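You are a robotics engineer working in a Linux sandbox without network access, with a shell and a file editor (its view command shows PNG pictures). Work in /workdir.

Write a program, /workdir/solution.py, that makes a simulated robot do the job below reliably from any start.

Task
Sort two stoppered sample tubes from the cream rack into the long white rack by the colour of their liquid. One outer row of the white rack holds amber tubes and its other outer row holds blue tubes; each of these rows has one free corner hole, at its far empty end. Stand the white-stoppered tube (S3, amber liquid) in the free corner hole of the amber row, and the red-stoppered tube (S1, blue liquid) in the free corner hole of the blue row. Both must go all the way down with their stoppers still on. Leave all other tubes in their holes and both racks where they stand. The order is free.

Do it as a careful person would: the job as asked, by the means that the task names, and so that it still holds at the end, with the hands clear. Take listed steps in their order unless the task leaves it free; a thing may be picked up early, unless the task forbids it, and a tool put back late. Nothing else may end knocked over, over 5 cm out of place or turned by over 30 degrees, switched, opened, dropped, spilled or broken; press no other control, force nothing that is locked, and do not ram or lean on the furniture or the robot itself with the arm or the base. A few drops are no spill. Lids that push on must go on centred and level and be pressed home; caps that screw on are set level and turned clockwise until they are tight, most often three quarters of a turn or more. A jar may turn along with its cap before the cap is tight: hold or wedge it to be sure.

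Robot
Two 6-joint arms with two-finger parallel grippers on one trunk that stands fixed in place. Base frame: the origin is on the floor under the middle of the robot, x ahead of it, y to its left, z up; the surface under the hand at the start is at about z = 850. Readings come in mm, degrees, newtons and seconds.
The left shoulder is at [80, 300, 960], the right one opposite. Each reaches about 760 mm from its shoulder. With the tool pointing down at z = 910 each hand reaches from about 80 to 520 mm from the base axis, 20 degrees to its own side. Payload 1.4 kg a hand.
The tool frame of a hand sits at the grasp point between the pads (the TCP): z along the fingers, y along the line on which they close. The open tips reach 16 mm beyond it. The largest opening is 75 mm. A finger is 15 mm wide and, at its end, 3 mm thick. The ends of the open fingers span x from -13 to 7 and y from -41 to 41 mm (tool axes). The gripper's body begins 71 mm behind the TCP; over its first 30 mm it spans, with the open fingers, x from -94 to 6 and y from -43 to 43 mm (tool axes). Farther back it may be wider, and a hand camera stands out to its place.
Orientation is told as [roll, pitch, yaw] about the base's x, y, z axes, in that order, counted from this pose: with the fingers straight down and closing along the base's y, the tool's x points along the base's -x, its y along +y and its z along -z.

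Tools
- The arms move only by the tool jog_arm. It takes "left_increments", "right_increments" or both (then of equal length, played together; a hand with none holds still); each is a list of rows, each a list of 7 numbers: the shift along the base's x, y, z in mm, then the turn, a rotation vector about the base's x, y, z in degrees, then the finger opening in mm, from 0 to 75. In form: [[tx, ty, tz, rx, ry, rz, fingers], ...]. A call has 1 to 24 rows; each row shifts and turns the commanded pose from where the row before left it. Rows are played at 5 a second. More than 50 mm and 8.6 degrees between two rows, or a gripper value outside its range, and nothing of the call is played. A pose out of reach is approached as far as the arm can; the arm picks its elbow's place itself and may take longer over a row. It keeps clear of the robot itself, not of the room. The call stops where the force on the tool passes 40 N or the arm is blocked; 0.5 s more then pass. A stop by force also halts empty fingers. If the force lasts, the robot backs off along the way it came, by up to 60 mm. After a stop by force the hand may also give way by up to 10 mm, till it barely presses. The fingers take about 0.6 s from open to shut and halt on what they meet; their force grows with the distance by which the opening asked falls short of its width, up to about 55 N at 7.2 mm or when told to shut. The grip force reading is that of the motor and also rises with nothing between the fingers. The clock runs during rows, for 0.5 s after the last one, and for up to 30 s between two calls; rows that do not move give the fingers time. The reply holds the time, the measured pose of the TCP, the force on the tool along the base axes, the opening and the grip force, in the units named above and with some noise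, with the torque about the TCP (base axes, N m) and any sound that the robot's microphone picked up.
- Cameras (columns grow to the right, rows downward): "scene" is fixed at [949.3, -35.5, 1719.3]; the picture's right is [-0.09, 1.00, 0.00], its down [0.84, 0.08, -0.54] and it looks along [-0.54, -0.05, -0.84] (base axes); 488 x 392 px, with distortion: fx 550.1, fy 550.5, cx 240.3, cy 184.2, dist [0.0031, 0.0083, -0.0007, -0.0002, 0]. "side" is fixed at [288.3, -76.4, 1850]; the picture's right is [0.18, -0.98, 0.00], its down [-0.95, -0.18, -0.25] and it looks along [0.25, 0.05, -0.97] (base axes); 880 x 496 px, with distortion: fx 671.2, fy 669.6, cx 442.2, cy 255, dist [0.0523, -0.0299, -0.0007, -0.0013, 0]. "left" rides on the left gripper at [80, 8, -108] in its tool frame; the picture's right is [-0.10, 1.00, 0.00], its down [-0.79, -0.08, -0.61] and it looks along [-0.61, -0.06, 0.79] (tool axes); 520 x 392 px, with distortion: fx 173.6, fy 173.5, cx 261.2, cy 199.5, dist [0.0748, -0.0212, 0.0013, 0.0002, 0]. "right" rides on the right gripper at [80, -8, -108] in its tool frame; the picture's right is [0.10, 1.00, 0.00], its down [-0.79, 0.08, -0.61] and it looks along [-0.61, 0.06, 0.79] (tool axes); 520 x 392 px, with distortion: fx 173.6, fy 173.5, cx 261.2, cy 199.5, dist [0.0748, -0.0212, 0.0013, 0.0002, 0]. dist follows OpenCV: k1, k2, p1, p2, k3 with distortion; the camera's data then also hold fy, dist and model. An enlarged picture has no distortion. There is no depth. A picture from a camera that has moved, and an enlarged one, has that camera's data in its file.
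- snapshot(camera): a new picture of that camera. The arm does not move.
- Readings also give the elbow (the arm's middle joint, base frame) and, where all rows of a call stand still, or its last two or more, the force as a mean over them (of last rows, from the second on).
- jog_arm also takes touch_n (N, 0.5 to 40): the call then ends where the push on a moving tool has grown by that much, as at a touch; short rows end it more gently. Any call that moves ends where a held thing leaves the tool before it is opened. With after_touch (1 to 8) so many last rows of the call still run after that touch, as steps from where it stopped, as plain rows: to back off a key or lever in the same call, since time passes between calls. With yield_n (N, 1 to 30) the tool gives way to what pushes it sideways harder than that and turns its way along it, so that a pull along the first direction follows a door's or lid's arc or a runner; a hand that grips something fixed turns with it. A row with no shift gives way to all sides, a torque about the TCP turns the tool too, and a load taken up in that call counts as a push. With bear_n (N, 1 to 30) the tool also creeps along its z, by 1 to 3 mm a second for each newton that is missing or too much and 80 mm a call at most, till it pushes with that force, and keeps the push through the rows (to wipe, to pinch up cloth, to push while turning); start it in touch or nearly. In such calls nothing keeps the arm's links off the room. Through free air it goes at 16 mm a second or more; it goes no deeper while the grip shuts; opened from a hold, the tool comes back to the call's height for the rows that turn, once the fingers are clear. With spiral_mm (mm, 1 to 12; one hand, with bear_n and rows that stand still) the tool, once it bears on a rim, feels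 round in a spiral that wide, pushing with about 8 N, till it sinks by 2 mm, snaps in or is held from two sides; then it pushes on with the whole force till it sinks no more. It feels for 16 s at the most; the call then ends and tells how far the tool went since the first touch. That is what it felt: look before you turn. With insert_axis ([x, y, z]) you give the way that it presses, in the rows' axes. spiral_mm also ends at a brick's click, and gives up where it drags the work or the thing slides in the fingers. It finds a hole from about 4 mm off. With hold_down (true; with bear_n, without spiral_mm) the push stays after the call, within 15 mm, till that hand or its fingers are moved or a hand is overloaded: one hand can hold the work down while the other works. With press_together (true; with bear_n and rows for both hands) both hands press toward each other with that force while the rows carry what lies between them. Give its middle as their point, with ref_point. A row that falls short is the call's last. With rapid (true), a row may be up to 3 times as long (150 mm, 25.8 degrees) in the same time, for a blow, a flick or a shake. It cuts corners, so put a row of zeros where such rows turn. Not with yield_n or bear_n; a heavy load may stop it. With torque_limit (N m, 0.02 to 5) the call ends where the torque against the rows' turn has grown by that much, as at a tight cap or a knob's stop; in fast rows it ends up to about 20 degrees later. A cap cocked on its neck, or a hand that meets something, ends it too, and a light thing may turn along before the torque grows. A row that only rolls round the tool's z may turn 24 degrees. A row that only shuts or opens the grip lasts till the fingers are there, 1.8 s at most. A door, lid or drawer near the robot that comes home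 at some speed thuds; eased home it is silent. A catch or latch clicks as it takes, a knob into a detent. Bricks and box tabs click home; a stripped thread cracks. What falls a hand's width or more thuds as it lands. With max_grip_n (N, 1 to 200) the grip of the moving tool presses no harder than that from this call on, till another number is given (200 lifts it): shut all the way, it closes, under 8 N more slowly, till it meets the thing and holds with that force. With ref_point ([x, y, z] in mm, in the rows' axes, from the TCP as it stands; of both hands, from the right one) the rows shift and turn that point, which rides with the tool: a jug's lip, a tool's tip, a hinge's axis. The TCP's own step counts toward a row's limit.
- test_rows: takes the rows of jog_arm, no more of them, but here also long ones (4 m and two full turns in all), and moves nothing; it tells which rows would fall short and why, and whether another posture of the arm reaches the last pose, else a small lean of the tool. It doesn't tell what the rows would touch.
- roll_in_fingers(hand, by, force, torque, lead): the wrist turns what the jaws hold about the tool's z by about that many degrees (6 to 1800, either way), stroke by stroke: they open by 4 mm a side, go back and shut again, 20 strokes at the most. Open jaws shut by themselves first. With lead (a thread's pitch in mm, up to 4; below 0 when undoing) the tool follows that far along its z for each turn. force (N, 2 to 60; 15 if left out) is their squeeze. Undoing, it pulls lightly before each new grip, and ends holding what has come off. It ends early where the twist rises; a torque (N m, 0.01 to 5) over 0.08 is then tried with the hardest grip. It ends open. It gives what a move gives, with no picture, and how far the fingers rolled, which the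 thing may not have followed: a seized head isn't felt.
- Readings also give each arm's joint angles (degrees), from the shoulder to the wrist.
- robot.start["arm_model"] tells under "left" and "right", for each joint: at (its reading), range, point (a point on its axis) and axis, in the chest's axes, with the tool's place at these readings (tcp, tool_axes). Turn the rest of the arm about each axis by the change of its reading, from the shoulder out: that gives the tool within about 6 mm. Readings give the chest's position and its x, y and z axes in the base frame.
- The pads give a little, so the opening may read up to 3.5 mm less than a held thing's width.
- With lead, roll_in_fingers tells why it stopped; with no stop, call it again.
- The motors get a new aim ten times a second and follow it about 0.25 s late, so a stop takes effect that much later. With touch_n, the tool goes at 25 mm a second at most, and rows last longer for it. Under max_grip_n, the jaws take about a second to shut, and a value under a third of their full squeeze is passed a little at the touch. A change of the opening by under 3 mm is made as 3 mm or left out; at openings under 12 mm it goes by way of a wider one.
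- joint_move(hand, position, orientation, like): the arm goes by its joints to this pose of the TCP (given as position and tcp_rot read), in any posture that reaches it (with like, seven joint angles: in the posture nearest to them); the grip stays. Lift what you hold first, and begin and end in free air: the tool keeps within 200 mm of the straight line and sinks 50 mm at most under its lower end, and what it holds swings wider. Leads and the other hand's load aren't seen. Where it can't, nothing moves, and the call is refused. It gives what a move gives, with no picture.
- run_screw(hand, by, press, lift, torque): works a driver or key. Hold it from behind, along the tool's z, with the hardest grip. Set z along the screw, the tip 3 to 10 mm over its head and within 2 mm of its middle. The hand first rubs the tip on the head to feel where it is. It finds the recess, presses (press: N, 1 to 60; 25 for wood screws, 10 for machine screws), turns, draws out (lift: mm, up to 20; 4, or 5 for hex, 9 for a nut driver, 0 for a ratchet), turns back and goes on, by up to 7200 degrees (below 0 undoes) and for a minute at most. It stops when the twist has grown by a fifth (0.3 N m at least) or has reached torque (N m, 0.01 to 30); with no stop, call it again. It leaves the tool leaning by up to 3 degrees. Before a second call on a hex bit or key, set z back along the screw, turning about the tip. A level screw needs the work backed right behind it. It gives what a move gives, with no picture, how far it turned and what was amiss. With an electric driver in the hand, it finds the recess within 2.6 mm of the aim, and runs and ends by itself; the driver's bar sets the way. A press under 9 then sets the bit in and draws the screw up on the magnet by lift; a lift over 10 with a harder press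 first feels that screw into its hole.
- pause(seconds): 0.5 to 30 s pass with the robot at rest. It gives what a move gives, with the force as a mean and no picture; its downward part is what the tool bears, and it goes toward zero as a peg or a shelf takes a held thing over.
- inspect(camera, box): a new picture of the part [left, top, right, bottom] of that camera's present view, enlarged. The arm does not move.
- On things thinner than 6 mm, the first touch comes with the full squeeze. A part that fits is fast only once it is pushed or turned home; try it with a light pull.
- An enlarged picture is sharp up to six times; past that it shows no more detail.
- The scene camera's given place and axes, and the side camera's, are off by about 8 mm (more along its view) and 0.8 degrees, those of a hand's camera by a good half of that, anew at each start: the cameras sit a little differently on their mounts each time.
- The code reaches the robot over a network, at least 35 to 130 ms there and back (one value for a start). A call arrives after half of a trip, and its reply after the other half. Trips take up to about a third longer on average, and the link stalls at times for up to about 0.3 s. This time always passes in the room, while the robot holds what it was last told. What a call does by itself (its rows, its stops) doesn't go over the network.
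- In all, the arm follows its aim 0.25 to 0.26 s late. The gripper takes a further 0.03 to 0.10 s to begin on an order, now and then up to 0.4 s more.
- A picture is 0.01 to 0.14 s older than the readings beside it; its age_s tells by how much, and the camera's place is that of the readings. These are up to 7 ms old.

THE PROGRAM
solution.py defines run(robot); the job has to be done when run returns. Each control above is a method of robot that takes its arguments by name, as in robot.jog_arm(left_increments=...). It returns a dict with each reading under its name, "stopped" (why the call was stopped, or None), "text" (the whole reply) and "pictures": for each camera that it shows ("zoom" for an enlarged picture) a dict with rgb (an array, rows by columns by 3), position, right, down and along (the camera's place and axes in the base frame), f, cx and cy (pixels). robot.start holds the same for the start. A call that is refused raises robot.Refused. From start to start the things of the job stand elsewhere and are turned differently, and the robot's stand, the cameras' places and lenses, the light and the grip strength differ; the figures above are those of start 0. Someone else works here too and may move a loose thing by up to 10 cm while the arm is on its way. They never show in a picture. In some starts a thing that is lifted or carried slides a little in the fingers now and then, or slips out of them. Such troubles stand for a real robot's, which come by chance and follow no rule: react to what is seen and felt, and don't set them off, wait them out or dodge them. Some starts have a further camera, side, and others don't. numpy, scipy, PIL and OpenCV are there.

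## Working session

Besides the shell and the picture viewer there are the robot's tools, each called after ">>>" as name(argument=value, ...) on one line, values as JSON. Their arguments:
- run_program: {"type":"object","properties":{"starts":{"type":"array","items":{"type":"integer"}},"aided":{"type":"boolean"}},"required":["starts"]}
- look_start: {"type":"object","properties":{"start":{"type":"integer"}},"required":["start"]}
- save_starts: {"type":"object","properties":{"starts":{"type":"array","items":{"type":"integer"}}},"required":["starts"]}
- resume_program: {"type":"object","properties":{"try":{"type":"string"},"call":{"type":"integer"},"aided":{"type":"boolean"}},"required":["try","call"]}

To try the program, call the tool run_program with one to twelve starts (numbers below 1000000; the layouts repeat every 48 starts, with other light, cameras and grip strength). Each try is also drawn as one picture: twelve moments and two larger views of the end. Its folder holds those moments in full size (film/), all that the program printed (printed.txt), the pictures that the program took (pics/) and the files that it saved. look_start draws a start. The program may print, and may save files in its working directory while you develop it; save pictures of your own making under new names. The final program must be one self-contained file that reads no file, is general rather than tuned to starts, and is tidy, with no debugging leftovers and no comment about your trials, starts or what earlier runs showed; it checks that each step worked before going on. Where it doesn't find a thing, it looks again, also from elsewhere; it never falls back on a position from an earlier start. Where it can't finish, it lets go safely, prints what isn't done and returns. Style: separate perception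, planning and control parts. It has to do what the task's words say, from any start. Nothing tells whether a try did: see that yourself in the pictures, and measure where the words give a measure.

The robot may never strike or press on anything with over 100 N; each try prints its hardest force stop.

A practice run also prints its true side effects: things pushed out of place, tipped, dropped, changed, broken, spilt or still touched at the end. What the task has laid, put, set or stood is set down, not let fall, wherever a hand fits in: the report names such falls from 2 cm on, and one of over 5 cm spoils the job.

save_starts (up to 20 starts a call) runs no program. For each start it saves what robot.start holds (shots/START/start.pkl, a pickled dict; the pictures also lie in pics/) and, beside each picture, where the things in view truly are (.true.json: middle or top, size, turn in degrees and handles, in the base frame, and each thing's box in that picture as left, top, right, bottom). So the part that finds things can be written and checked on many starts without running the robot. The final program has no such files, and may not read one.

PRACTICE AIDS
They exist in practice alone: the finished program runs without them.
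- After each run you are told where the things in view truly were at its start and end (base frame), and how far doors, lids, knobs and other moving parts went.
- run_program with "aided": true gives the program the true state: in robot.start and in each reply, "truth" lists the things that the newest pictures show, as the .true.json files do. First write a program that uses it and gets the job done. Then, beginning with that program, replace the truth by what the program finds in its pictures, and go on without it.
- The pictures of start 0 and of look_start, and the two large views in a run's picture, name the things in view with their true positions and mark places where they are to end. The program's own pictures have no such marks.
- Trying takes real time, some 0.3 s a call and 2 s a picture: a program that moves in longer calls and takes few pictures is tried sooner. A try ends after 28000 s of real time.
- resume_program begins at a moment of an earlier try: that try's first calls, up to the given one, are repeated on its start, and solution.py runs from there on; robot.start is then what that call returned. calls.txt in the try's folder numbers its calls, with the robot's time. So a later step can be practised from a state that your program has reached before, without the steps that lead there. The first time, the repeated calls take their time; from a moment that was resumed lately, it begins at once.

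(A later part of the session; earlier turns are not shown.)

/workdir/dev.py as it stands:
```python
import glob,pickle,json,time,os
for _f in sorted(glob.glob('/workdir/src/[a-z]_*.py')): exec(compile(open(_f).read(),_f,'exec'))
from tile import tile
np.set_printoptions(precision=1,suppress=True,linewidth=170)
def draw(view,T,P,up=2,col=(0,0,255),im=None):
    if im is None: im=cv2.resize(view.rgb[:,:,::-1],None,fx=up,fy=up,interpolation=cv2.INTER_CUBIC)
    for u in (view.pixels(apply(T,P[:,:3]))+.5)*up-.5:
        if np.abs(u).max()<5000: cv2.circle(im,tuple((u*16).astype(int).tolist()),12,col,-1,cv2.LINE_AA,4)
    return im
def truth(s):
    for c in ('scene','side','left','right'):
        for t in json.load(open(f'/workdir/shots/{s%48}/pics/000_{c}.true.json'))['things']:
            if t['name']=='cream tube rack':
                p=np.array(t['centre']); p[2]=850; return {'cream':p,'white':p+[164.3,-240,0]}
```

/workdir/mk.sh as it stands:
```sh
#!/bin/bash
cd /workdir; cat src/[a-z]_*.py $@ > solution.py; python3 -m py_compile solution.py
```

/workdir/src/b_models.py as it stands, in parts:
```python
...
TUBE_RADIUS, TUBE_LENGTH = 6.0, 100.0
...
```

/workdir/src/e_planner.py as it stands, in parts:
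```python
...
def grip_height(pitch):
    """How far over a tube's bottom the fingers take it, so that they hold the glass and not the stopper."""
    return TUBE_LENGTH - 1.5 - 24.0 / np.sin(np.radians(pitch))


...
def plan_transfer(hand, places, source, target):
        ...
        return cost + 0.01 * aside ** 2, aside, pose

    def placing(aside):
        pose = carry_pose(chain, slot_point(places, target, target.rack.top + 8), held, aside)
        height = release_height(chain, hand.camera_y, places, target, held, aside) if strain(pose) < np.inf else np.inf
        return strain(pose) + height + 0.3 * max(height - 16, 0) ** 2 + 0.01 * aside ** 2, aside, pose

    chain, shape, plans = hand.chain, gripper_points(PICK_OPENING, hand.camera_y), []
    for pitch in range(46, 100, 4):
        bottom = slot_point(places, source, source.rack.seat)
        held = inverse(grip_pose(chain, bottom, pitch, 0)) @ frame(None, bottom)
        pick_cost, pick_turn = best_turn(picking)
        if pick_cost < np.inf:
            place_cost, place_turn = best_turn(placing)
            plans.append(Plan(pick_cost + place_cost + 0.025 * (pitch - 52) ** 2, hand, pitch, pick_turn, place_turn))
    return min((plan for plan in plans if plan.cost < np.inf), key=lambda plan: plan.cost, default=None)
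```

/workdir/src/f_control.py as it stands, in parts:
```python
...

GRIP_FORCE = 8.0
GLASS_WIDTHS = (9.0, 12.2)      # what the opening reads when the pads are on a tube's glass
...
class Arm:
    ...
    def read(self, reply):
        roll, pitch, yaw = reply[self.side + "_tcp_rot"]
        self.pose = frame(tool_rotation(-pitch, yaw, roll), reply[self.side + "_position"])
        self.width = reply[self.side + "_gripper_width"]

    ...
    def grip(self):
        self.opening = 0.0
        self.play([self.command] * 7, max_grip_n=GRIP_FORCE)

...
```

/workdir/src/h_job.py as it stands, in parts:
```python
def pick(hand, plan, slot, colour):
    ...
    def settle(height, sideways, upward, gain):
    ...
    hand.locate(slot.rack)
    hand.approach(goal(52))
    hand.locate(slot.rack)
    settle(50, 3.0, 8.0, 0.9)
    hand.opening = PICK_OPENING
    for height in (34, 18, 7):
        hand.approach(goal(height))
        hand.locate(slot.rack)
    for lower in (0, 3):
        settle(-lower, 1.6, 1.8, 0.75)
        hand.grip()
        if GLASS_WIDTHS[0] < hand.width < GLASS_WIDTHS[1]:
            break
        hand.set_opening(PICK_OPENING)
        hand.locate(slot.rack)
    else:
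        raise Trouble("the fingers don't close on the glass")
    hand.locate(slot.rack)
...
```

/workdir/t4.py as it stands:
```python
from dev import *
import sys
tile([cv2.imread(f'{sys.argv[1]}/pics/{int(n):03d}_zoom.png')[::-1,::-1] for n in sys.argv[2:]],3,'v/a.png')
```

View /workdir/v/a.png

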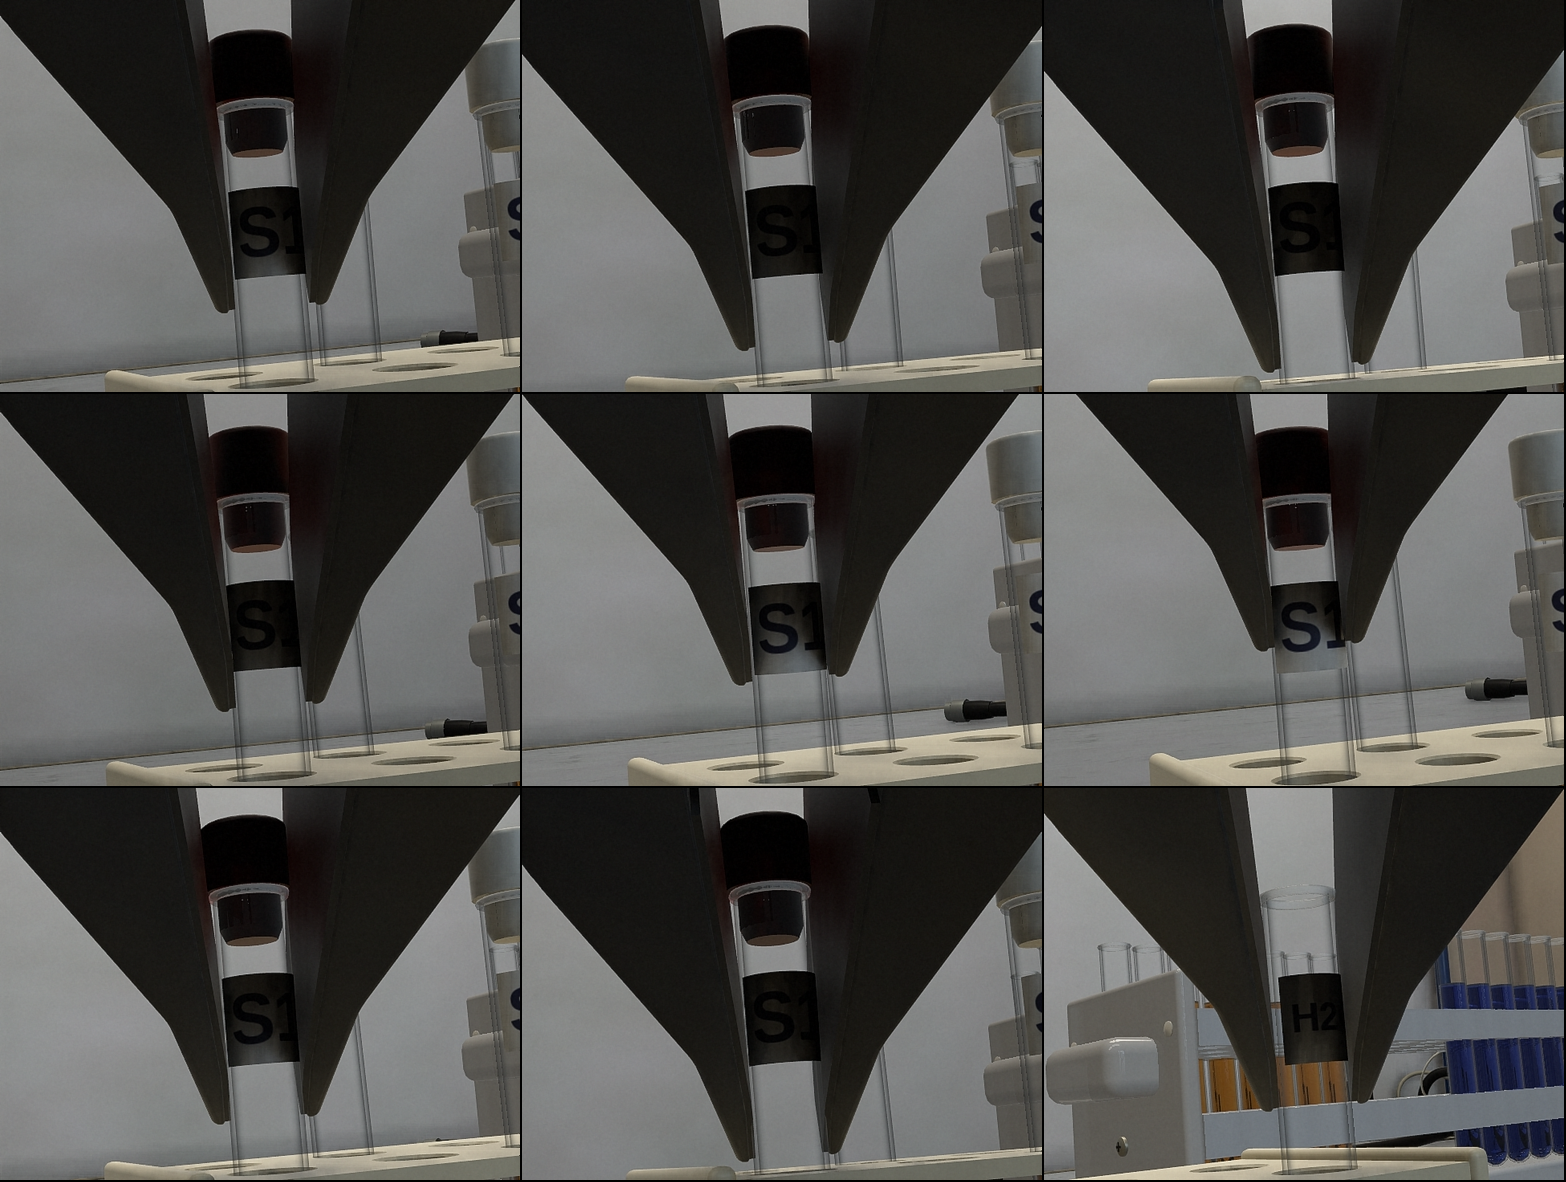

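```bash
cd /workdir && python3 - <<'EOF'
import re
p='src/e_planner.py'; s=open(p).read()
s=s.replace('''    return TUBE_LENGTH - 1.5 - 24.0 / np.sin(np.radians(pitch))
''','''    sin, cos = np.sin(np.radians(pitch)), np.cos(np.radians(pitch))
    return TUBE_LENGTH - max(24.0 / sin, 16.5 / (sin - cos))
''')
s=s.replace('range(46, 100, 4)','range(64, 100, 2)').replace('0.025 * (pitch - 52) ** 2','0.04 * (pitch - 60) ** 2')
open(p,'w').write(s)
p='src/f_control.py'; s=open(p).read()
s=s.replace('GRIP_FORCE = 8.0','GRIP_FORCE = 14.0').replace('[self.command] * 7, max','[self.command] * 6, max')
open(p,'w').write(s)
p='src/h_job.py'; s=open(p).read()
s=s.replace('for lower in (0, 3):\n        settle(-lower, 1.6, 1.8, 0.75)','for lower in (0, 4):\n        settle(-lower, 1.6, 1.8, 0.75)')
open(p,'w').write(s)
EOF
cat t12.py; ./mk.sh dbg.py
```

```text
from dev import *
import types
cream,white=cream_rack(),white_rack()
cream.tubes={(-13.,65.):116,(-13.,13.):116,(-13.,-65.):105,(13.,39.):105,(13.,-13.):105}
st=pickle.load(open('shots/0/start.pkl','rb'))
H=[types.SimpleNamespace(chain=Chain(st,h),camera_y=y,hand=h) for h,y in (('left',8),('right',-8))]
for s in (13,9,4,8,11,2,36,30,32,7,26,0,17,12,29,39,35,1,31,5,37,27):
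    tr=truth(s); places={r:frame(None,tr[r.name]) for r in (cream,white)}; o=f'{s:2d}'; t=time.time()
    for col,hole in ((BLUE,(-13.,65.)),(AMBER,(-13.,13.))):
        for h in H:
            src,tg=Slot(cream,hole),Slot(white,white.goals[col]); p=plan_transfer(h,places,src,tg)
            if p:
                b=slot_point(places,src,5); g=grip_pose(h.chain,b,p.pitch,p.pick_turn); held=inverse(g)@frame(None,b)
                r=release_height(h.chain,h.camera_y,places,tg,held,p.place_turn); sp=h.chain.spare_reach(carry_pose(h.chain,slot_point(places,tg,111),held,p.place_turn))
                o+=f' | {h.hand[0]} c{p.cost:3.0f} p{p.pitch} {p.pick_turn:3d} {p.place_turn:3d} r{r:2.0f} room{clearance(g,gripper_points(30,h.camera_y),places,src):3.0f} sp{sp:3.0f}'
            else: o+=' | '+' '*39
    print(o,round(time.time()-t,1))
```

>>> run_program(starts=[9])

```text
start 9: the program ran to its end; ended at 122 s after 139 calls; force stops 0; side effects: spilled 33 ml or g; sample is still touched; something was spilt; picture: runs/015_start9/film.png
truly, at the start (base frame, mm): sample tube middle [383.0, 154.0, 905.0], turned -90.0 degrees; white rack back row hole 15 top [592.0, -206.0, 887.0], turned -90.0 degrees; sample tube middle [383.0, 206.0, 905.0], turned -90.0 degrees; white rack front row hole 1 top [526.0, 6.0, 887.0], turned -90.0 degrees; tube stopper middle [383.0, 206.0, 957.0], turned -90.0 degrees; glass test tube middle [408.0, 179.0, 905.0], turned -90.0 degrees; cream tube rack middle [396.0, 140.0, 881.0], turned -90.0 degrees; tube stopper middle [383.0, 154.0, 957.0], turned -90.0 degrees; glass test tube middle [528.0, -206.0, 937.0], turned -90.0 degrees; glass test tube middle [408.0, 128.0, 905.0], turned -90.0 degrees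; glass test tube middle [528.0, -191.0, 937.0], turned -90.0 degrees; glass test tube middle [528.0, -176.0, 937.0], turned -90.0 degrees; glass test tube middle [528.0, -161.0, 937.0], turned -90.0 degrees; glass test tube middle [527.0, -145.0, 937.0], turned -90.0 degrees; glass test tube middle [527.0, -130.0, 937.0], turned -90.0 degrees; blank tube middle [383.0, 76.0, 905.0], turned -90.0 degrees
truly, at the end (base frame, mm): sample tube middle [590.0, -205.0, 1022.0], turned -136.0 degrees; white rack back row hole 15 top [591.0, -204.0, 887.0], turned -90.0 degrees; sample tube middle [527.0, 9.0, 937.0], turned -108.0 degrees; white rack front row hole 1 top [528.0, 9.0, 887.0], turned -90.0 degrees; tube stopper middle [589.0, -205.0, 1074.0], turned -136.0 degrees; glass test tube middle [525.0, -206.0, 939.0], turned -124.0 degrees; glass test tube middle [526.0, -191.0, 937.0], turned -54.0 degrees; glass test tube middle [526.0, -173.0, 937.0], turned -63.0 degrees; glass test tube middle [527.0, -157.0, 937.0], turned -72.0 degrees; glass test tube middle [528.0, -127.0, 944.0], turned -52.0 degrees; glass test tube middle [526.0, -138.0, 937.0], turned -90.0 degrees; glass test tube middle [527.0, -111.0, 939.0], turned -144.0 degrees; glass test tube middle [593.0, -100.0, 937.0], turned -108.0 degrees; glass test tube middle [593.0, -87.0, 937.0], turned -108.0 degrees; glass test tube middle [591.0, -69.0, 937.0], turned -108.0 degrees; glass test tube middle [593.0, -54.0, 938.0], turned -108.0 degrees
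truly, parts that move: vortex mixer speed dial turns from 0 (shut) to 140 (open) degrees: 0 at the start, 0 to 0 on the way, 0 at the end; vortex mixer mode dial turns from 0 (shut) to 100 (open) degrees: 50 at the start, 50 to 50 on the way, 50 at the end; vortex mixer cup slides from 0 (shut) to 3 (open) mm: -0 at the start, -0 to -0 on the way, -0 at the end
"solution.py", line 1158, in new
    r=old(*a,**k); after(r,*a,**k); return r
  File "solution.py", line 910, in locate
    raise Trouble(f"the {self.side} camera doesn't see the {rack.name} rack where it should be")
<run_path>.Trouble: the right camera doesn't see the white rack where it should be
```

```bash
cd /workdir && cat runs/015_start9/log.txt | cut -c1-200; ls runs/015_start9/pics | grep png | tr '\n' ' '
```

```text
[3] mount left True [  86.7    8.7 -112.6]
[7] mount right True [  82.2   -6.3 -106.6]
[10] search side cream [0.87] (array([400.1, 137.8, 855.1]), array([-0.4,  0.2,  0.2]))
[12] search side white [0.93, 0.77, 0.59, 0.71] (array([ 563.1, -101.5,  858.5]), array([-0.5, -0.1,  0.3]))
[15] l cream [0.82, 0.85]  lead [ 0.3  0.4 -0.3] w 74.9 spare 199 place [395.2 138.6 854.3] tilt [0.9 1.  0. ]
[15] contents [[-13.0, 13.0], [-13.0, 65.0], [13.0, -13.0], [13.0, 39.0]] {0: [-13.0, 65.0], 1: [-13.0, 13.0]}
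[15] plan left (13, 70, 0, 0)
[15] plan right (33, 78, -24, 0)
[19] l cream [0.84, 0.87]  lead [ 0.7 -0.1 -3.5] w 74.9 spare 217 place [396.5 140.4 853.8] tilt [0.7 1.  0. ]
[19] plan left (13, 70, 0, 0)
[19] >> pick
[22] l cream [0.86] grip pt [  2.5   0.5 129.4] pitch 70.0 lead [ 0.7 -0.  -4.1] w 43.9 spare 330 
[24] l cream [0.86] grip pt [ -1.3   0.5 119.7] pitch 69.1 lead [ 1.5 -0.8  0.3] w 43.9 spare 336 
[26] l cream [0.86] grip pt [  1.3   1.3 110.4] pitch 70.6 lead [ 0.6 -0.3 -3.3] w 29.9 spare 350 
[28] l cream [0.86] grip pt [ 0.5  0.1 89.9] pitch 69.9 lead [ 0.4 -0.3 -2.6] w 29.9 spare 364 
[30] l cream [0.84] grip pt [-0.4 -0.6 79. ] pitch 69.9 lead [ 1.1  0.3 -2.2] w 29.9 spare 373 
[32] l cream [0.84] grip pt [ 0.7 -0.5 75. ] pitch 70.0 lead [ 0.1  0.5 -3. ] w 29.9 spare 376 
[34] l cream [0.82] grip pt [ 0.  -0.6 71.6] pitch 69.9 lead [ 0.5  0.4 -2. ] w 29.9 spare 378 
[35] grip 11.2
[36] l cream [0.81] grip pt [-0.6 -0.4 70.7] pitch 69.8 lead [ 1.  -0.1 -1. ] w 11.2 spare 378 
[39] << pick None
[39] >> place
[42] l white [0.74, 0.98] tip [-79.6  54.9  41.2] lean [ 26.4 -17.5] lead [-1.7  1.   9.3] w 11.2 spare 29 place [ 557.2 -100.8  854.9] tilt [1.4 1.4 0. ]
[43]   tube 0.82 0.89 moved tip [ 1.4 -1.1  0.4] top [-0.1 -0.1  0.4]
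[45]   tube 0.84 0.99 moved tip [ 0.1  0.1 -0.1] top [-0.5  0.1 -0.1]
[47] l white [1.1] tip [-1.3  3.7 48.3] lean [ 2.  -2.1] lead [-0.7 -0.6  7.7] w 11.2 spare 103 
[47] >> align
[49] l white [1.05] tip [ 0.8  0.6 23.9] lean [-0.1 -0.7] lead [-1.6 -0.1  7.8] w 11.2 spare 131 
[50]   tube 0.87 0.99 moved tip [ 1.5 -0.1  0.1] top [0.4 0.  0.1]
[52]   tube 0.76 0.98 moved tip [-0.9  0.3 -0.1] top [-0.2 -0.  -0.1]
[54] l white [1.01] tip [-1.1 -1.3 16.9] lean [-0.3 -0.1] lead [-0.4  0.6  7. ] w 11.2 spare 136 
[56] l white [0.99] tip [-1.6 -1.1 11.4] lean [-0.4  0. ] lead [0.4 0.3 5.3] w 11.2 spare 140 
[58] l white [0.99] tip [-0.9 -2.2 11.8] lean [-0.7  0.3] lead [1.1 1.5 2.5] w 11.2 spare 142 
[60] l white [0.99] tip [-0.4 -1.3  9.6] lean [-0.8  0.4] lead [1.4 1.6 1.2] w 11.2 spare 144 
[62] l white [0.99] tip [ 0.1 -0.5  9.7] lean [-0.7  0.5] lead [1.1 1.9 1.4] w 11.2 spare 144 
[62] << align None
[62] >> lower
[64] l white [0.97] tip [0.  0.6 6.6] lean [-0.7  0.5] lead [1.  0.9 0.7] w 11.2 spare 146 
[66] l white [0.96] tip [-0.1  0.6  4.2] lean [-0.8  0.6] lead [ 1.4  0.7 -0.9] w 11.2 spare 149 
[68] l white [0.97] tip [0.4 0.4 2.8] lean [-1.2  0.8] lead [ 1.2  0.5 -3.3] w 11.2 spare 151 
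[70] l white [0.94] tip [ 0.2  0.7 -0.1] lean [-1.3  0.9] lead [ 1.4 -0.1 -3.9] w 11.2 spare 153 
[72] l white [0.94] tip [ 0.6  0.2 -2.3] lean [-1.6  1. ] lead [ 1.5 -0.2 -5.9] w 11.2 spare 155 
[74] l white [0.92] tip [ 1.3 -0.3 -3.5] lean [-1.9  1.3] lead [ 1.1  0.1 -8.4] w 11.2 spare 157 
[76] l white [0.91] tip [ 1.3 -0.5 -8.4] lean [-1.8  1.2] lead [ 0.2  0.4 -7.3] w 11.2 spare 160 
[78] l white [0.9] tip [  1.2  -0.4 -14.3] lean [-2.   1.3] lead [ 0.   0.3 -9.4] w 11.2 spare 164 
[80] l white [0.86] tip [  1.2  -0.4 -20. ] lean [-2.2  1.5] lead [ -0.    0.7 -11.5] w 11.2 spare 168 
[82] l white [0.75] tip [  1.6  -0.9 -29.4] lean [-1.9  1.3] lead [ -0.3   0.7 -10.1] w 11.2 spare 172 
[84] l white [0.76] tip [  1.7  -0.9 -33.5] lean [-2.   1.3] lead [ -0.5   0.7 -10.2] w 11.2 spare 174 
[86] l white [0.77] tip [  1.8  -0.8 -37.9] lean [-2.2  1.3] lead [-0.7  0.8 -9.7] w 11.2 spare 175 
[88] l white [0.75] tip [  1.8  -0.8 -42.9] lean [-2.   1.3] lead [-0.6  0.8 -8.8] w 11.2 spare 177 
[90] l white [0.7] tip [  1.9  -0.9 -50.6] lean [-1.7  1.1] lead [-0.1  1.4 -8.6] w 11.2 spare 180 
[92] l white [0.7] tip [  1.9  -0.9 -55.2] lean [-1.6  1.1] lead [ 0.   1.4 -7.1] w 11.2 spare 181 
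[92] << lower True
[94] << place None
[94] plan left (53, 76, 0, 0)
[94] plan right (19, 68, -8, -8)
[100] r cream [0.81, 0.89] grip pt [-32.9 190.2 119.1] pitch 40.9 lead [-1.6 -0.6  4.8] w 74.9 spare 81 place [391.  143.3 853.3] tilt [-0.9  0.9  0. ]
[100] plan right (19, 66, -8, -8)
[100] >> pick
[103] r cream [0.89] grip pt [ -1.6   3.7 122. ] pitch 65.6 lead [-0.5  1.1 -4.7] w 43.9 spare 149 
[105] r cream [0.89] grip pt [  0.5   2.3 121. ] pitch 66.3 lead [ 0.5 -0.4 -5.9] w 43.9 spare 150 
[107] r cream [0.85] grip pt [  0.8   0.9 102.1] pitch 66.5 lead [ 0.  -0.6 -6.6] w 29.9 spare 159 
[109] r cream [0.78] grip pt [ 0.3  0.8 85.7] pitch 65.9 lead [ 0.3 -1.2 -6.8] w 29.9 spare 164 
[111] r cream [0.78] grip pt [ 0.5  0.6 74. ] pitch 65.9 lead [ 1.  -2.4 -6.3] w 29.9 spare 168 
[113] r cream [0.79] grip pt [-0.   0.7 69.4] pitch 65.9 lead [ 0.8 -2.  -6.8] w 29.9 spare 170 
[115] r cream [0.78] grip pt [ 0.3  0.4 69. ] pitch 66.0 lead [ 0.8 -2.3 -7.9] w 29.9 spare 171 
[116] grip 11.2
[117] r cream [0.78] grip pt [-0.3 -0.4 66.8] pitch 65.9 lead [ 1.  -1.6 -5.8] w 11.2 spare 171 
[120] << pick None
[120] >> place
[123] r white [0.71, 0.84] tip [-88.7 -13.1  46.3] lean [26.8  3.5] lead [0.5 0.5 5.4] w 11.2 spare 39 place [552.  -98.7 852.1] tilt [0.4 1.3 0. ]
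[124]   tube 0.81 0.64 moved tip [ 2.2 -0.7  0.9] top [ 1.6 -0.   0.9]
[126]   tube 0.77 0.82 moved tip [-0.1  0.4 -0. ] top [ 0.2  0.  -0. ]
[128] r white [0.83] tip [-2.6  1.9 51.3] lean [ 2.7 -1.7] lead [-1.1  1.1  6.4] w 11.2 spare 104 
[128] >> align
[132] r white [0.59, 0.37, 0.67] tip [ 1.2  0.7 24.8] lean [-0.8 -0.5] lead [-1.6  1.1  5.8] w 11.2 spare 132 
[133]   tube 0.9 0.77 moved tip [-2.7 -0.4 -0.1] top [-0.3 -0.1 -0.1]
[135]   tube 0.81 0.75 moved tip [ 0.7  0.2 -0.1] top [-0.4  0.  -0.1]
[139] TROUBLE the right camera doesn't see the white rack where it should be [0.56, 0.31, 0.53]
[139] Traceback (most recent call last):
  File "solution.py", line 1196, in run
    try: _run(Proxy(robot))
         ~~~~^^^^^^^^^^^^^^
  File "solution.py", line 1146, in run
    Job(robot).run()
    ~~~~~~~~~~~~~~^^
  File "solution.py", line 1140, in run
    self.transfer(colour)
    ~~~~~~~~~~~~~^^^^^^^^
  File "solution.py", line 1132, in transfer
    place(hand, plan, target, colour)
    ~~~~~^^^^^^^^^^^^^^^^^^^^^^^^^^^^
  File "solution.py", line 1163, in new
    log('>>',name); CUR['slot']=next((x for x in a if isinstance(x,Slot)),None); r=old(*a,**k); log('<<',name,r); return r
                                                                                   ~~~^^^^^^^^
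  File "solution.py", line 1044, in place
    align(hand, plan, slot, colour)
    ~~~~~^^^^^^^^^^^^^^^^^^^^^^^^^^
  File "solution.py", line 1163, in new
    log('>>',name); CUR['slot']=next((x for x in a if isinstance(x,Slot)),None); r=old(*a,**k); log('<<',name,r); return r
                                                                                   ~~~^^^^^^^^
  File "solution.py", line 997, in align
    hand.locate(slot.rack)
    ~~~~~~~~~~~^^^^^^^^^^^
  File "solution.py", line 1158, in new
    r=old(*a,**k); after(r,*a,**k); return r
  File "solution.py", line 910, in locate
    raise Trouble(f"the {self.side} camera doesn't see the {rack.name} rack where it should be")
<run_path>.Trouble: the right camera doesn't see the white rack where it should be

[139] real 1681
000_left.png 000_right.png 000_scene.png 000_side.png 004_zoom.png 009_zoom.png 012_side.png 013_zoom.png 014_side.png 015_zoom.png 018_left.png 019_zoom.png 023_left.png 024_zoom.png 027_zoom.png 030_zoom.png 032_zoom.png 034_zoom.png 036_zoom.png 038_zoom.png 041_zoom.png 043_zoom.png 049_left.png 050_zoom.png 052_zoom.png 053_zoom.png 054_zoom.png 056_zoom.png 058_zoom.png 059_zoom.png 060_zoom.png 061_zoom.png 064_zoom.png 066_zoom.png 068_zoom.png 070_zoom.png 072_zoom.png 075_zoom.png 077_zoom.png 079_zoom.png 081_zoom.png 083_zoom.png 085_zoom.png 088_zoom.png 090_zoom.png 092_zoom.png 094_zoom.png 096_zoom.png 099_zoom.png 101_zoom.png 103_zoom.png 105_zoom.png 115_right.png 116_zoom.png 119_zoom.png 122_zoom.png 124_zoom.png 126_zoom.png 128_zoom.png 130_zoom.png 133_zoom.png 135_zoom.png 142_right.png 143_zoom.png 144_zoom.png 145_zoom.png 146_zoom.png 148_zoom.png 150_zoom.png 151_right.png 152_zoom.png 153_zoom.png 154_zoom.png 155_zoom.png 158_zoom.png 159_right.png 160_zoom.png 
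```

View /workdir/runs/015_start9/film.png

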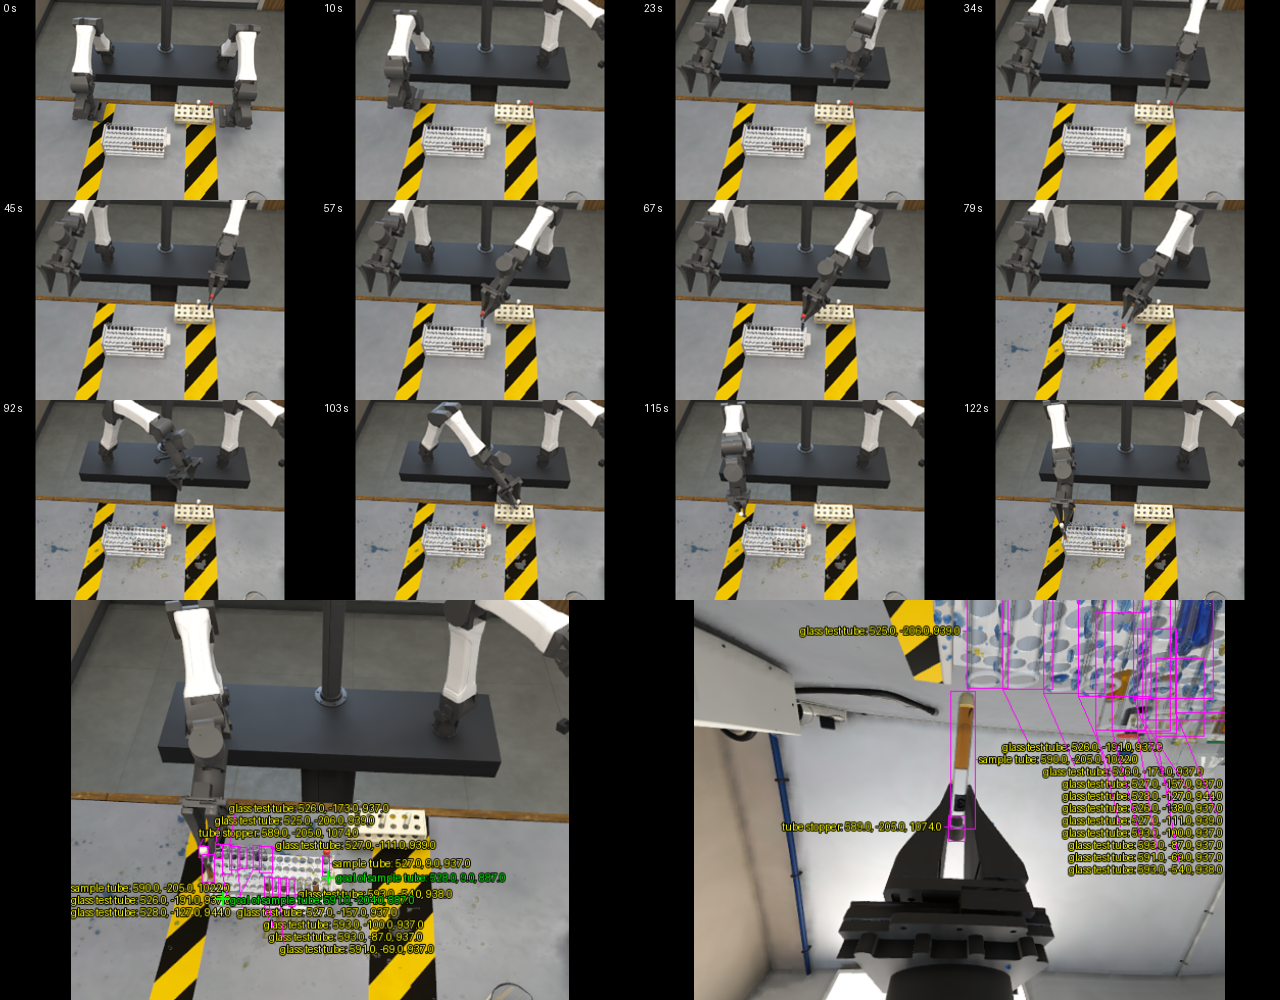

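```bash
cd /workdir && python3 t4.py runs/015_start9 72 83 90 94 96 99 101 105 143; ls -l --time-style=full-iso runs/015_start9/pics/*.png | awk '{print $7,$9}' | sed 's#runs/015_start9/pics/##' | cut -c1-8,19- | tr '\n' ' '
```

```text
00:00:00 000_left.png 00:00:00 000_right.png 00:00:00 000_scene.png 00:00:00 000_side.png 00:00:00 004_zoom.png 00:00:00 009_zoom.png 00:00:00 012_side.png 00:00:00 013_zoom.png 00:00:00 014_side.png 00:00:00 015_zoom.png 00:00:00 018_left.png 00:00:00 019_zoom.png 00:00:00 023_left.png 00:00:00 024_zoom.png 00:00:00 027_zoom.png 00:00:00 030_zoom.png 00:00:00 032_zoom.png 00:00:00 034_zoom.png 00:00:00 036_zoom.png 00:00:00 038_zoom.png 00:00:00 041_zoom.png 00:00:00 043_zoom.png 00:00:00 049_left.png 00:00:00 050_zoom.png 00:00:00 052_zoom.png 00:00:00 053_zoom.png 00:00:00 054_zoom.png 00:00:00 056_zoom.png 00:00:00 058_zoom.png 00:00:00 059_zoom.png 00:00:00 060_zoom.png 00:00:00 061_zoom.png 00:00:00 064_zoom.png 00:00:00 066_zoom.png 00:00:00 068_zoom.png 00:00:00 070_zoom.png 00:00:00 072_zoom.png 00:00:00 075_zoom.png 00:00:00 077_zoom.png 00:00:00 079_zoom.png 00:00:00 081_zoom.png 00:00:00 083_zoom.png 00:00:00 085_zoom.png 00:00:00 088_zoom.png 00:00:00 090_zoom.png 00:00:00 092_zoom.png 00:00:00 094_zoom.png 00:00:00 096_zoom.png 00:00:00 099_zoom.png 00:00:00 101_zoom.png 00:00:00 103_zoom.png 00:00:00 105_zoom.png 00:00:00 115_right.png 00:00:00 116_zoom.png 00:00:00 119_zoom.png 00:00:00 122_zoom.png 00:00:00 124_zoom.png 00:00:00 126_zoom.png 00:00:00 128_zoom.png 00:00:00 130_zoom.png 00:00:00 133_zoom.png 00:00:00 135_zoom.png 00:00:00 142_right.png 00:00:00 143_zoom.png 00:00:00 144_zoom.png 00:00:00 145_zoom.png 00:00:00 146_zoom.png 00:00:00 148_zoom.png 00:00:00 150_zoom.png 00:00:00 151_right.png 00:00:00 152_zoom.png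 00:00:00 153_zoom.png 00:00:00 154_zoom.png 00:00:00 155_zoom.png 00:00:00 158_zoom.png 00:00:00 159_right.png 00:00:00 160_zoom.png 
```

View /workdir/v/a.png

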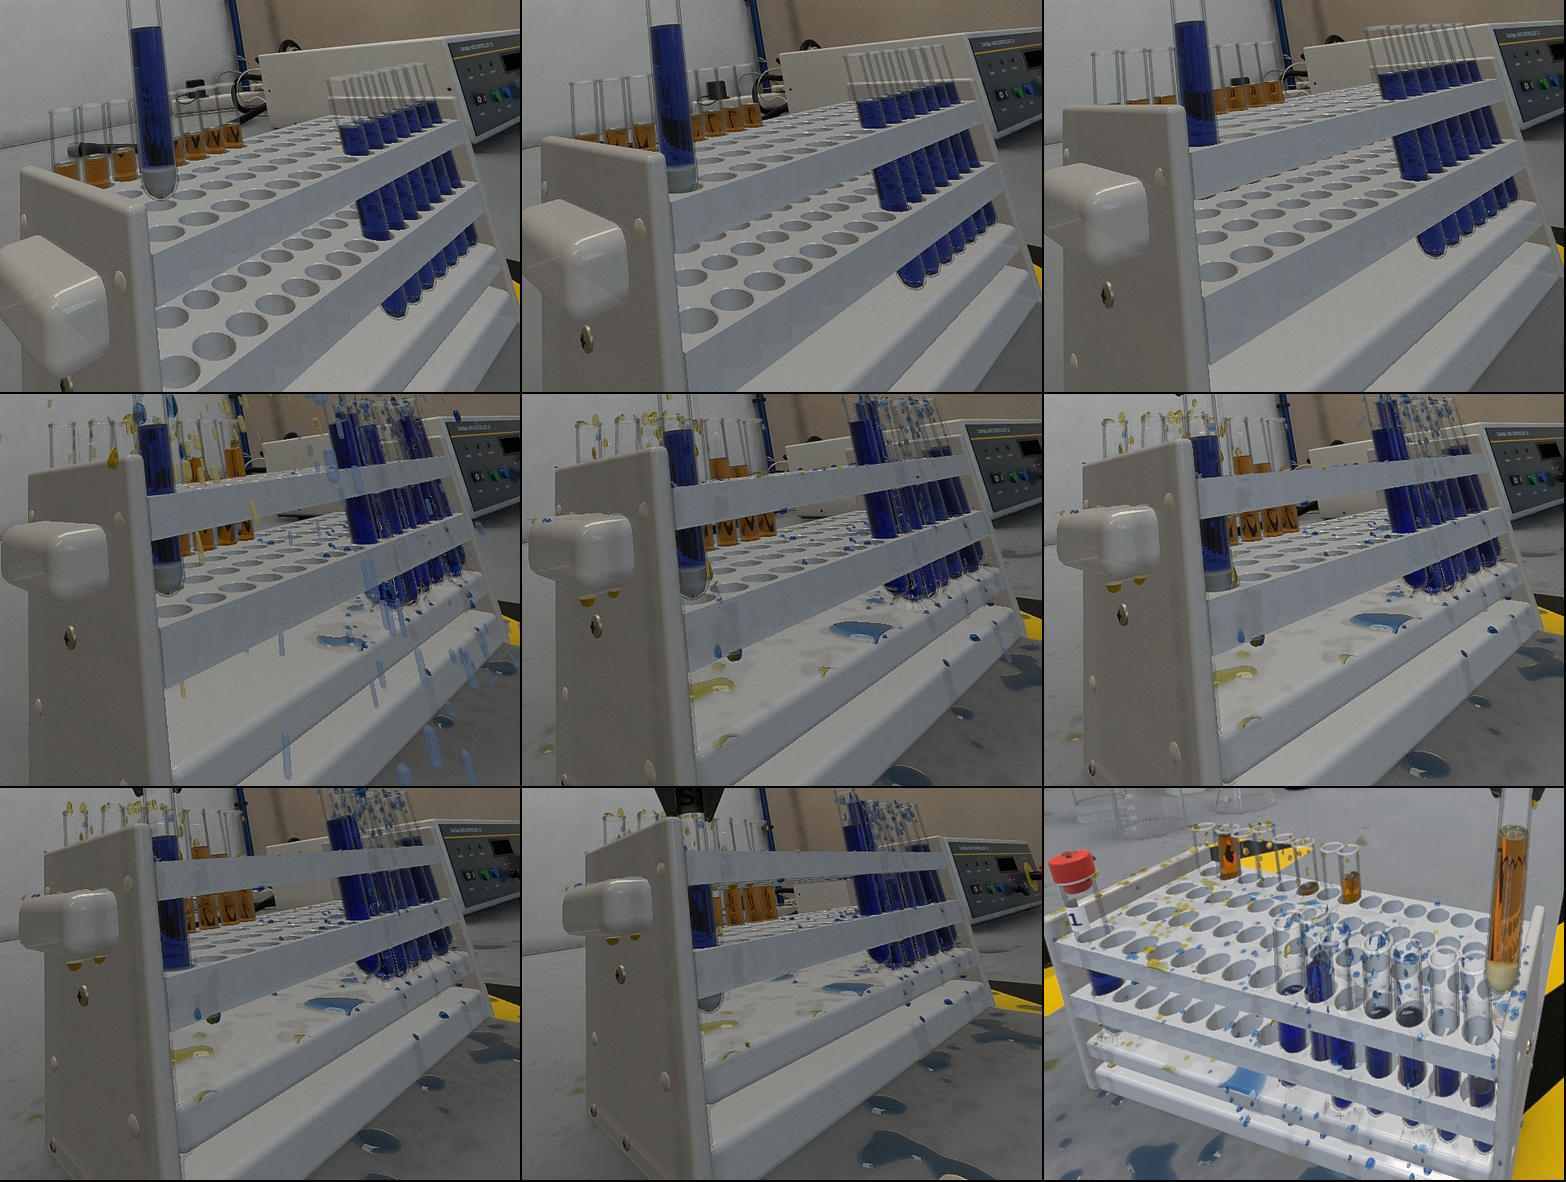

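```bash
cd /workdir && for r in 008_start0 009_start0 010_start9 012_start9; do echo == $r; cat runs/$r/printed.txt | cut -c1-190 | tail -42; done; sed -n 76,84p runs/015_start9/calls.txt; ls runs/015_start9
```

```text
== 008_start0
243.21770298399585
== 009_start0
== 010_start9
 at 0.67 [  3.9   3.6 110.9] [7.7 2.2 4.3]
 at 1.0 [-2.  -1.8 93.4] [7.7 1.  3. ]
 at 1.0 [ 0.7 -3.  88.1] [4.5 1.  2.5]
ins78 scene [([592.0, -210.0, 1025.0], 0), ([383.0, 207.0, 905.0], 1)]
 at 0.96 [ 1.1 -2.2 81.7] [3.5 0.4 2.6]
 at 0.97 [ 0.2 -0.1 74.8] [ 2.7 -0.5  0.7]
ins68 scene [([592.0, -207.0, 1012.0], 0), ([383.0, 207.0, 905.0], 1)]
 at 0.98 [-0.2  0.2 69.5] [ 2.1 -0.5  2.9]
 at 0.9 [ 0.1  2.  62.2] [3.6 0.4 4.1]
ins45 scene [([592.0, -205.0, 999.0], 0), ([383.0, 207.0, 905.0], 1)]
 at 0.79 [ 8.9  2.8 60.2] [-5.7 -2.8  0.1]
 at 0.96 [-4.7  0.  16.2] [3.4 0.5 2.4]
 at 0.96 [-1.7  0.5 12.9] [2.5 0.6 1.1]
 at 0.64 [4.  1.7 8.1] [4.3 1.5 2.9]
look 0.8771339687295215 [ 1.5 -3.   5. ] [0.7 1.2 0. ]
 at 0.85 [ 1.1  2.3 42.5]
 at 0.84 [ 0.2  1.2 34.5]
 at 0.86 [-1.3 -1.  27.1]
 at 0.84 [ 1.4 -1.6 12.3]
 at 0.84 [ 0.5 -1.5  0.7]
width 12.2
 gripped 0.84 [ 0.3 -1.2 -0.8]
grip scene [([593.0, -206.0, 937.0], 2), ([383.0, 206.0, 905.0], 2)]
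lift 12.2 [-0.8 -0.7 -1.7]
lift 12.2 [-1.6 -0.2 -3.7]
lift 12.2 [-2.  -0.2 -4.9]
lift scene [([593.0, -206.0, 937.0], 2), ([383.0, 206.0, 1016.0], 2)]
look 0.8751788571084407 [-5.3 -5.7  6.9] [1.4 1.1 0. ]
 at 0.84 [  2.5   5.8 105.9] [ 7.5 -4.8  4.4]
 at 0.84 [-0.7 -1.4 94.6] [ 9.6 -5.9  4.8]
 at 0.82 [-1.6 -0.9 83.8] [ 4.1 -3.1  1.8]
ins78 scene [([593.0, -206.0, 937.0], 2), ([523.0, 5.0, 1021.0], 2)]
 at 0.81 [-1.2 -1.2 79.2] [ 3.2 -2.5  2.7]
 at 0.82 [-0.2 -1.8 76.2] [ 1.3 -1.4  0.4]
ins68 scene [([593.0, -206.0, 937.0], 2), ([524.0, 4.0, 1013.0], 2)]
 at 0.82 [-1.2 -0.5 66. ] [-3.3  0.8 -1.7]
 at 0.82 [ 0.5  0.8 60.9] [ 1.7 -1.5  1.9]
ins45 scene [([593.0, -206.0, 937.0], 2), ([525.0, 6.0, 998.0], 2)]
 at 0.79 [ 0.5  0.8 45.8] [ 4.2 -2.9  2.1]
 at 0.77 [ 0.9  0.5 33.1] [ 3.4 -1.6  2.1]
 at 0.78 [ 1.3  0.3 22.5] [ 0.3 -1.   2.6]
 at 0.72 [0.9 0.6 4.1] [0.5 0.9 1.8]
== 012_start9
right True [  82.3   -6.3 -106.7]
left True [  86.8    8.8 -112.7]
gripped 13.0 0.82 [-0.2 -0.1 -1.8]
look 1.0987042640121718
off [0, 0] 7 [ 0.1  0.7 -0.3] [('s', 383.0, 154.0, 905.0, 1), ('s', 525.0, 6.0, 1010.0, 1), ('t', 524.0, 6.0, 1062.0, 1)]
 [ 0.3 -0.8  5.9] [ 0.5 -0.9  3.3] [-0.1 -0.4 -2.6] [ 0.6 -0.8 -6.3] [  0.2  -0.5 -10. ] [ -0.7   0.1 -16.7] [ 3.1 -3.   0.9] 13.0
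[('s', 383.0, 154.0, 905.0, 1), ('s', 525.0, 7.0, 986.0, 1), ('t', 524.0, 6.0, 1038.0, 1)]
off [0, -2] 7 [ 0.7  0.4 -0.3] [('s', 383.0, 154.0, 905.0, 1), ('s', 525.0, 3.0, 1010.0, 2), ('t', 524.0, 4.0, 1062.0, 2)]
 [ 2.2 -4.4  8.3] [ 0.9 -3.6  2.6] [ 1.7 -4.1 -0.7] [ 4.5 -5.9 -0.8] [ 5.2 -5.6 -5.7] [  2.6  -3.9 -12.1] [0.  0.5 1. ] 13.0
[('s', 383.0, 154.0, 905.0, 1), ('s', 526.0, 5.0, 991.0, 2), ('t', 526.0, 3.0, 1043.0, 2)]
off [2.5, 0] 7 [-0.7 -0.2 -1.2] [('s', 383.0, 154.0, 905.0, 1), ('s', 526.0, 7.0, 937.0, 2), ('t', 527.0, 7.0, 1062.0, 2)]
 [1.5 1.3 0.3] [ 1.7  1.2 -2.9] [ 1.9  1.2 -7.2] [  2.1   1.  -10.4] [  2.    1.1 -13.9] [  2.3   0.9 -17.1] [ 2.4 -3.   2.5] 13.0
[('s', 383.0, 154.0, 905.0, 1), ('s', 526.0, 7.0, 937.0, 2), ('t', 527.0, 7.0, 1038.0, 2)]
off [-2.5, 0] 7 [0.7 1.1 0.1] [('s', 383.0, 154.0, 905.0, 1), ('s', 526.0, 7.0, 937.0, 2), ('t', 522.0, 5.0, 1062.0, 3)]
 [-2.9 -1.2  7.2] [-2.8 -1.3  4.1] [-2.8 -1.2  0.3] [-3.3 -0.9 -5.9] [-3.6 -0.7 -9.3] [ -3.8  -0.6 -13.4] [ 4.5 -2.4  1.8] 13.0
[('s', 383.0, 154.0, 905.0, 1), ('s', 526.0, 7.0, 937.0, 2), ('t', 522.0, 5.0, 1042.0, 3)]
 [-0.1 -0.5  9.4] [0.1 1.1 0.5] [ 1.2  0.6 -4.4] [ -0.6   1.8 -14.6] [  0.2   1.2 -20. ] [  1.2   0.5 -23.3] [  0.7   0.8 -30.1] [  0.1   1.2 -37.1] [  0.6   0.9 -42.3] [  1.2   0.5 -45.9] [
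gripped 13.0 0.7 [1.  1.3 0.9]
look 0.21145879197390446
off [0, 0] 7 [-2.1  0.3  1.3] [('s', 602.0, -205.0, 1003.0, 5), ('s', 526.0, 7.0, 937.0, 2), ('t', 597.0, -205.0, 1055.0, 6)]
 [ 1.  -0.6  3.2] [ 1.8 -0.4  1.9] [ 2.4 -0.3  0. ] [-0.2 -0.4 -4. ] [ 0.3 -0.3 -7.3] [-0.6 -2.1 -9.4] [0.6 0.2 2.2] 13.0
[('s', 602.0, -205.0, 989.0, 8), ('s', 526.0, 7.0, 937.0, 2), ('t', 595.0, -206.0, 1041.0, 8)]
off [0, 2] 6 [ 0.4 -0.3  0.5] [('s', 590.0, -203.0, 1010.0, 7), ('s', 526.0, 7.0, 937.0, 2), ('t', 583.0, -203.0, 1061.0, 7)]
 [-0.2  2.5  5.5] [-0.7  2.4  1.8] [-1.1  2.4 -1.6] [ 1.4  3.  -1.3] [ 2.8  3.3 -1.1] [ 5.   3.8 -0.9] [4.3 0.4 3.2] 13.0
[('s', 590.0, -203.0, 1002.0, 6), ('s', 526.0, 7.0, 937.0, 2), ('t', 584.0, -202.0, 1053.0, 7)]
off [2.5, 0] 4 [-0.5 -0.1  1.3] [('s', 590.0, -206.0, 1008.0, 5), ('s', 526.0, 7.0, 937.0, 2), ('t', 585.0, -206.0, 1060.0, 5)]
 [4.3 0.3 5.1] [4.3 0.2 1.6] [ 5.   0.4 -0.9] [ 7.4  0.8 -0.6] [ 9.1  1.1 -1.7] [  5.1   0.2 -13.4] [ 0.7 -0.3  2.8] 13.0
[('s', 589.0, -206.0, 989.0, 3), ('s', 526.0, 7.0, 937.0, 2), ('t', 586.0, -206.0, 1041.0, 3)]
off [-2.5, 0] 7 [-1.  -0.4 -2.8] [('s', 583.0, -206.0, 1009.0, 2), ('s', 526.0, 7.0, 937.0, 2), ('t', 581.0, -205.0, 1061.0, 2)]
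 [-1.9  0.5  4.8] [-1.7  0.5  2.4] [-1.1  0.7  0.8] [ 0.4  1.  -0.2] [ 1.4  1.1 -0.9] [ 2.2  1.3 -2.3] [ 0.2 -0.4  2.4] 13.0
[('s', 586.0, -205.0, 1000.0, 5), ('s', 526.0, 7.0, 937.0, 2), ('t', 582.0, -205.0, 1052.0, 4)]
 [-0.3 -0.4  5.1] [2.4 0.1 7.3] [ 0.6 -0.3 -1.3] [ 2.7  0.1 -5.7] [  0.5  -0.3 -13.4] [  2.1  -0.2 -19.3] [  1.2  -0.1 -25.3] [  1.6  -0.  -30.9] [  2.4   0.1 -34.4] [  5.2   0.8 -35.2] [  7
76 68.1 s inspect
77 69.0 s jog_arm
78 69.1 s inspect
79 70.0 s jog_arm
80 70.0 s inspect
81 70.9 s jog_arm
82 71.0 s inspect
83 71.9 s jog_arm
84 72.0 s inspect
calls.txt
film
film.png
log.txt
pics
printed.txt
solution.py
```

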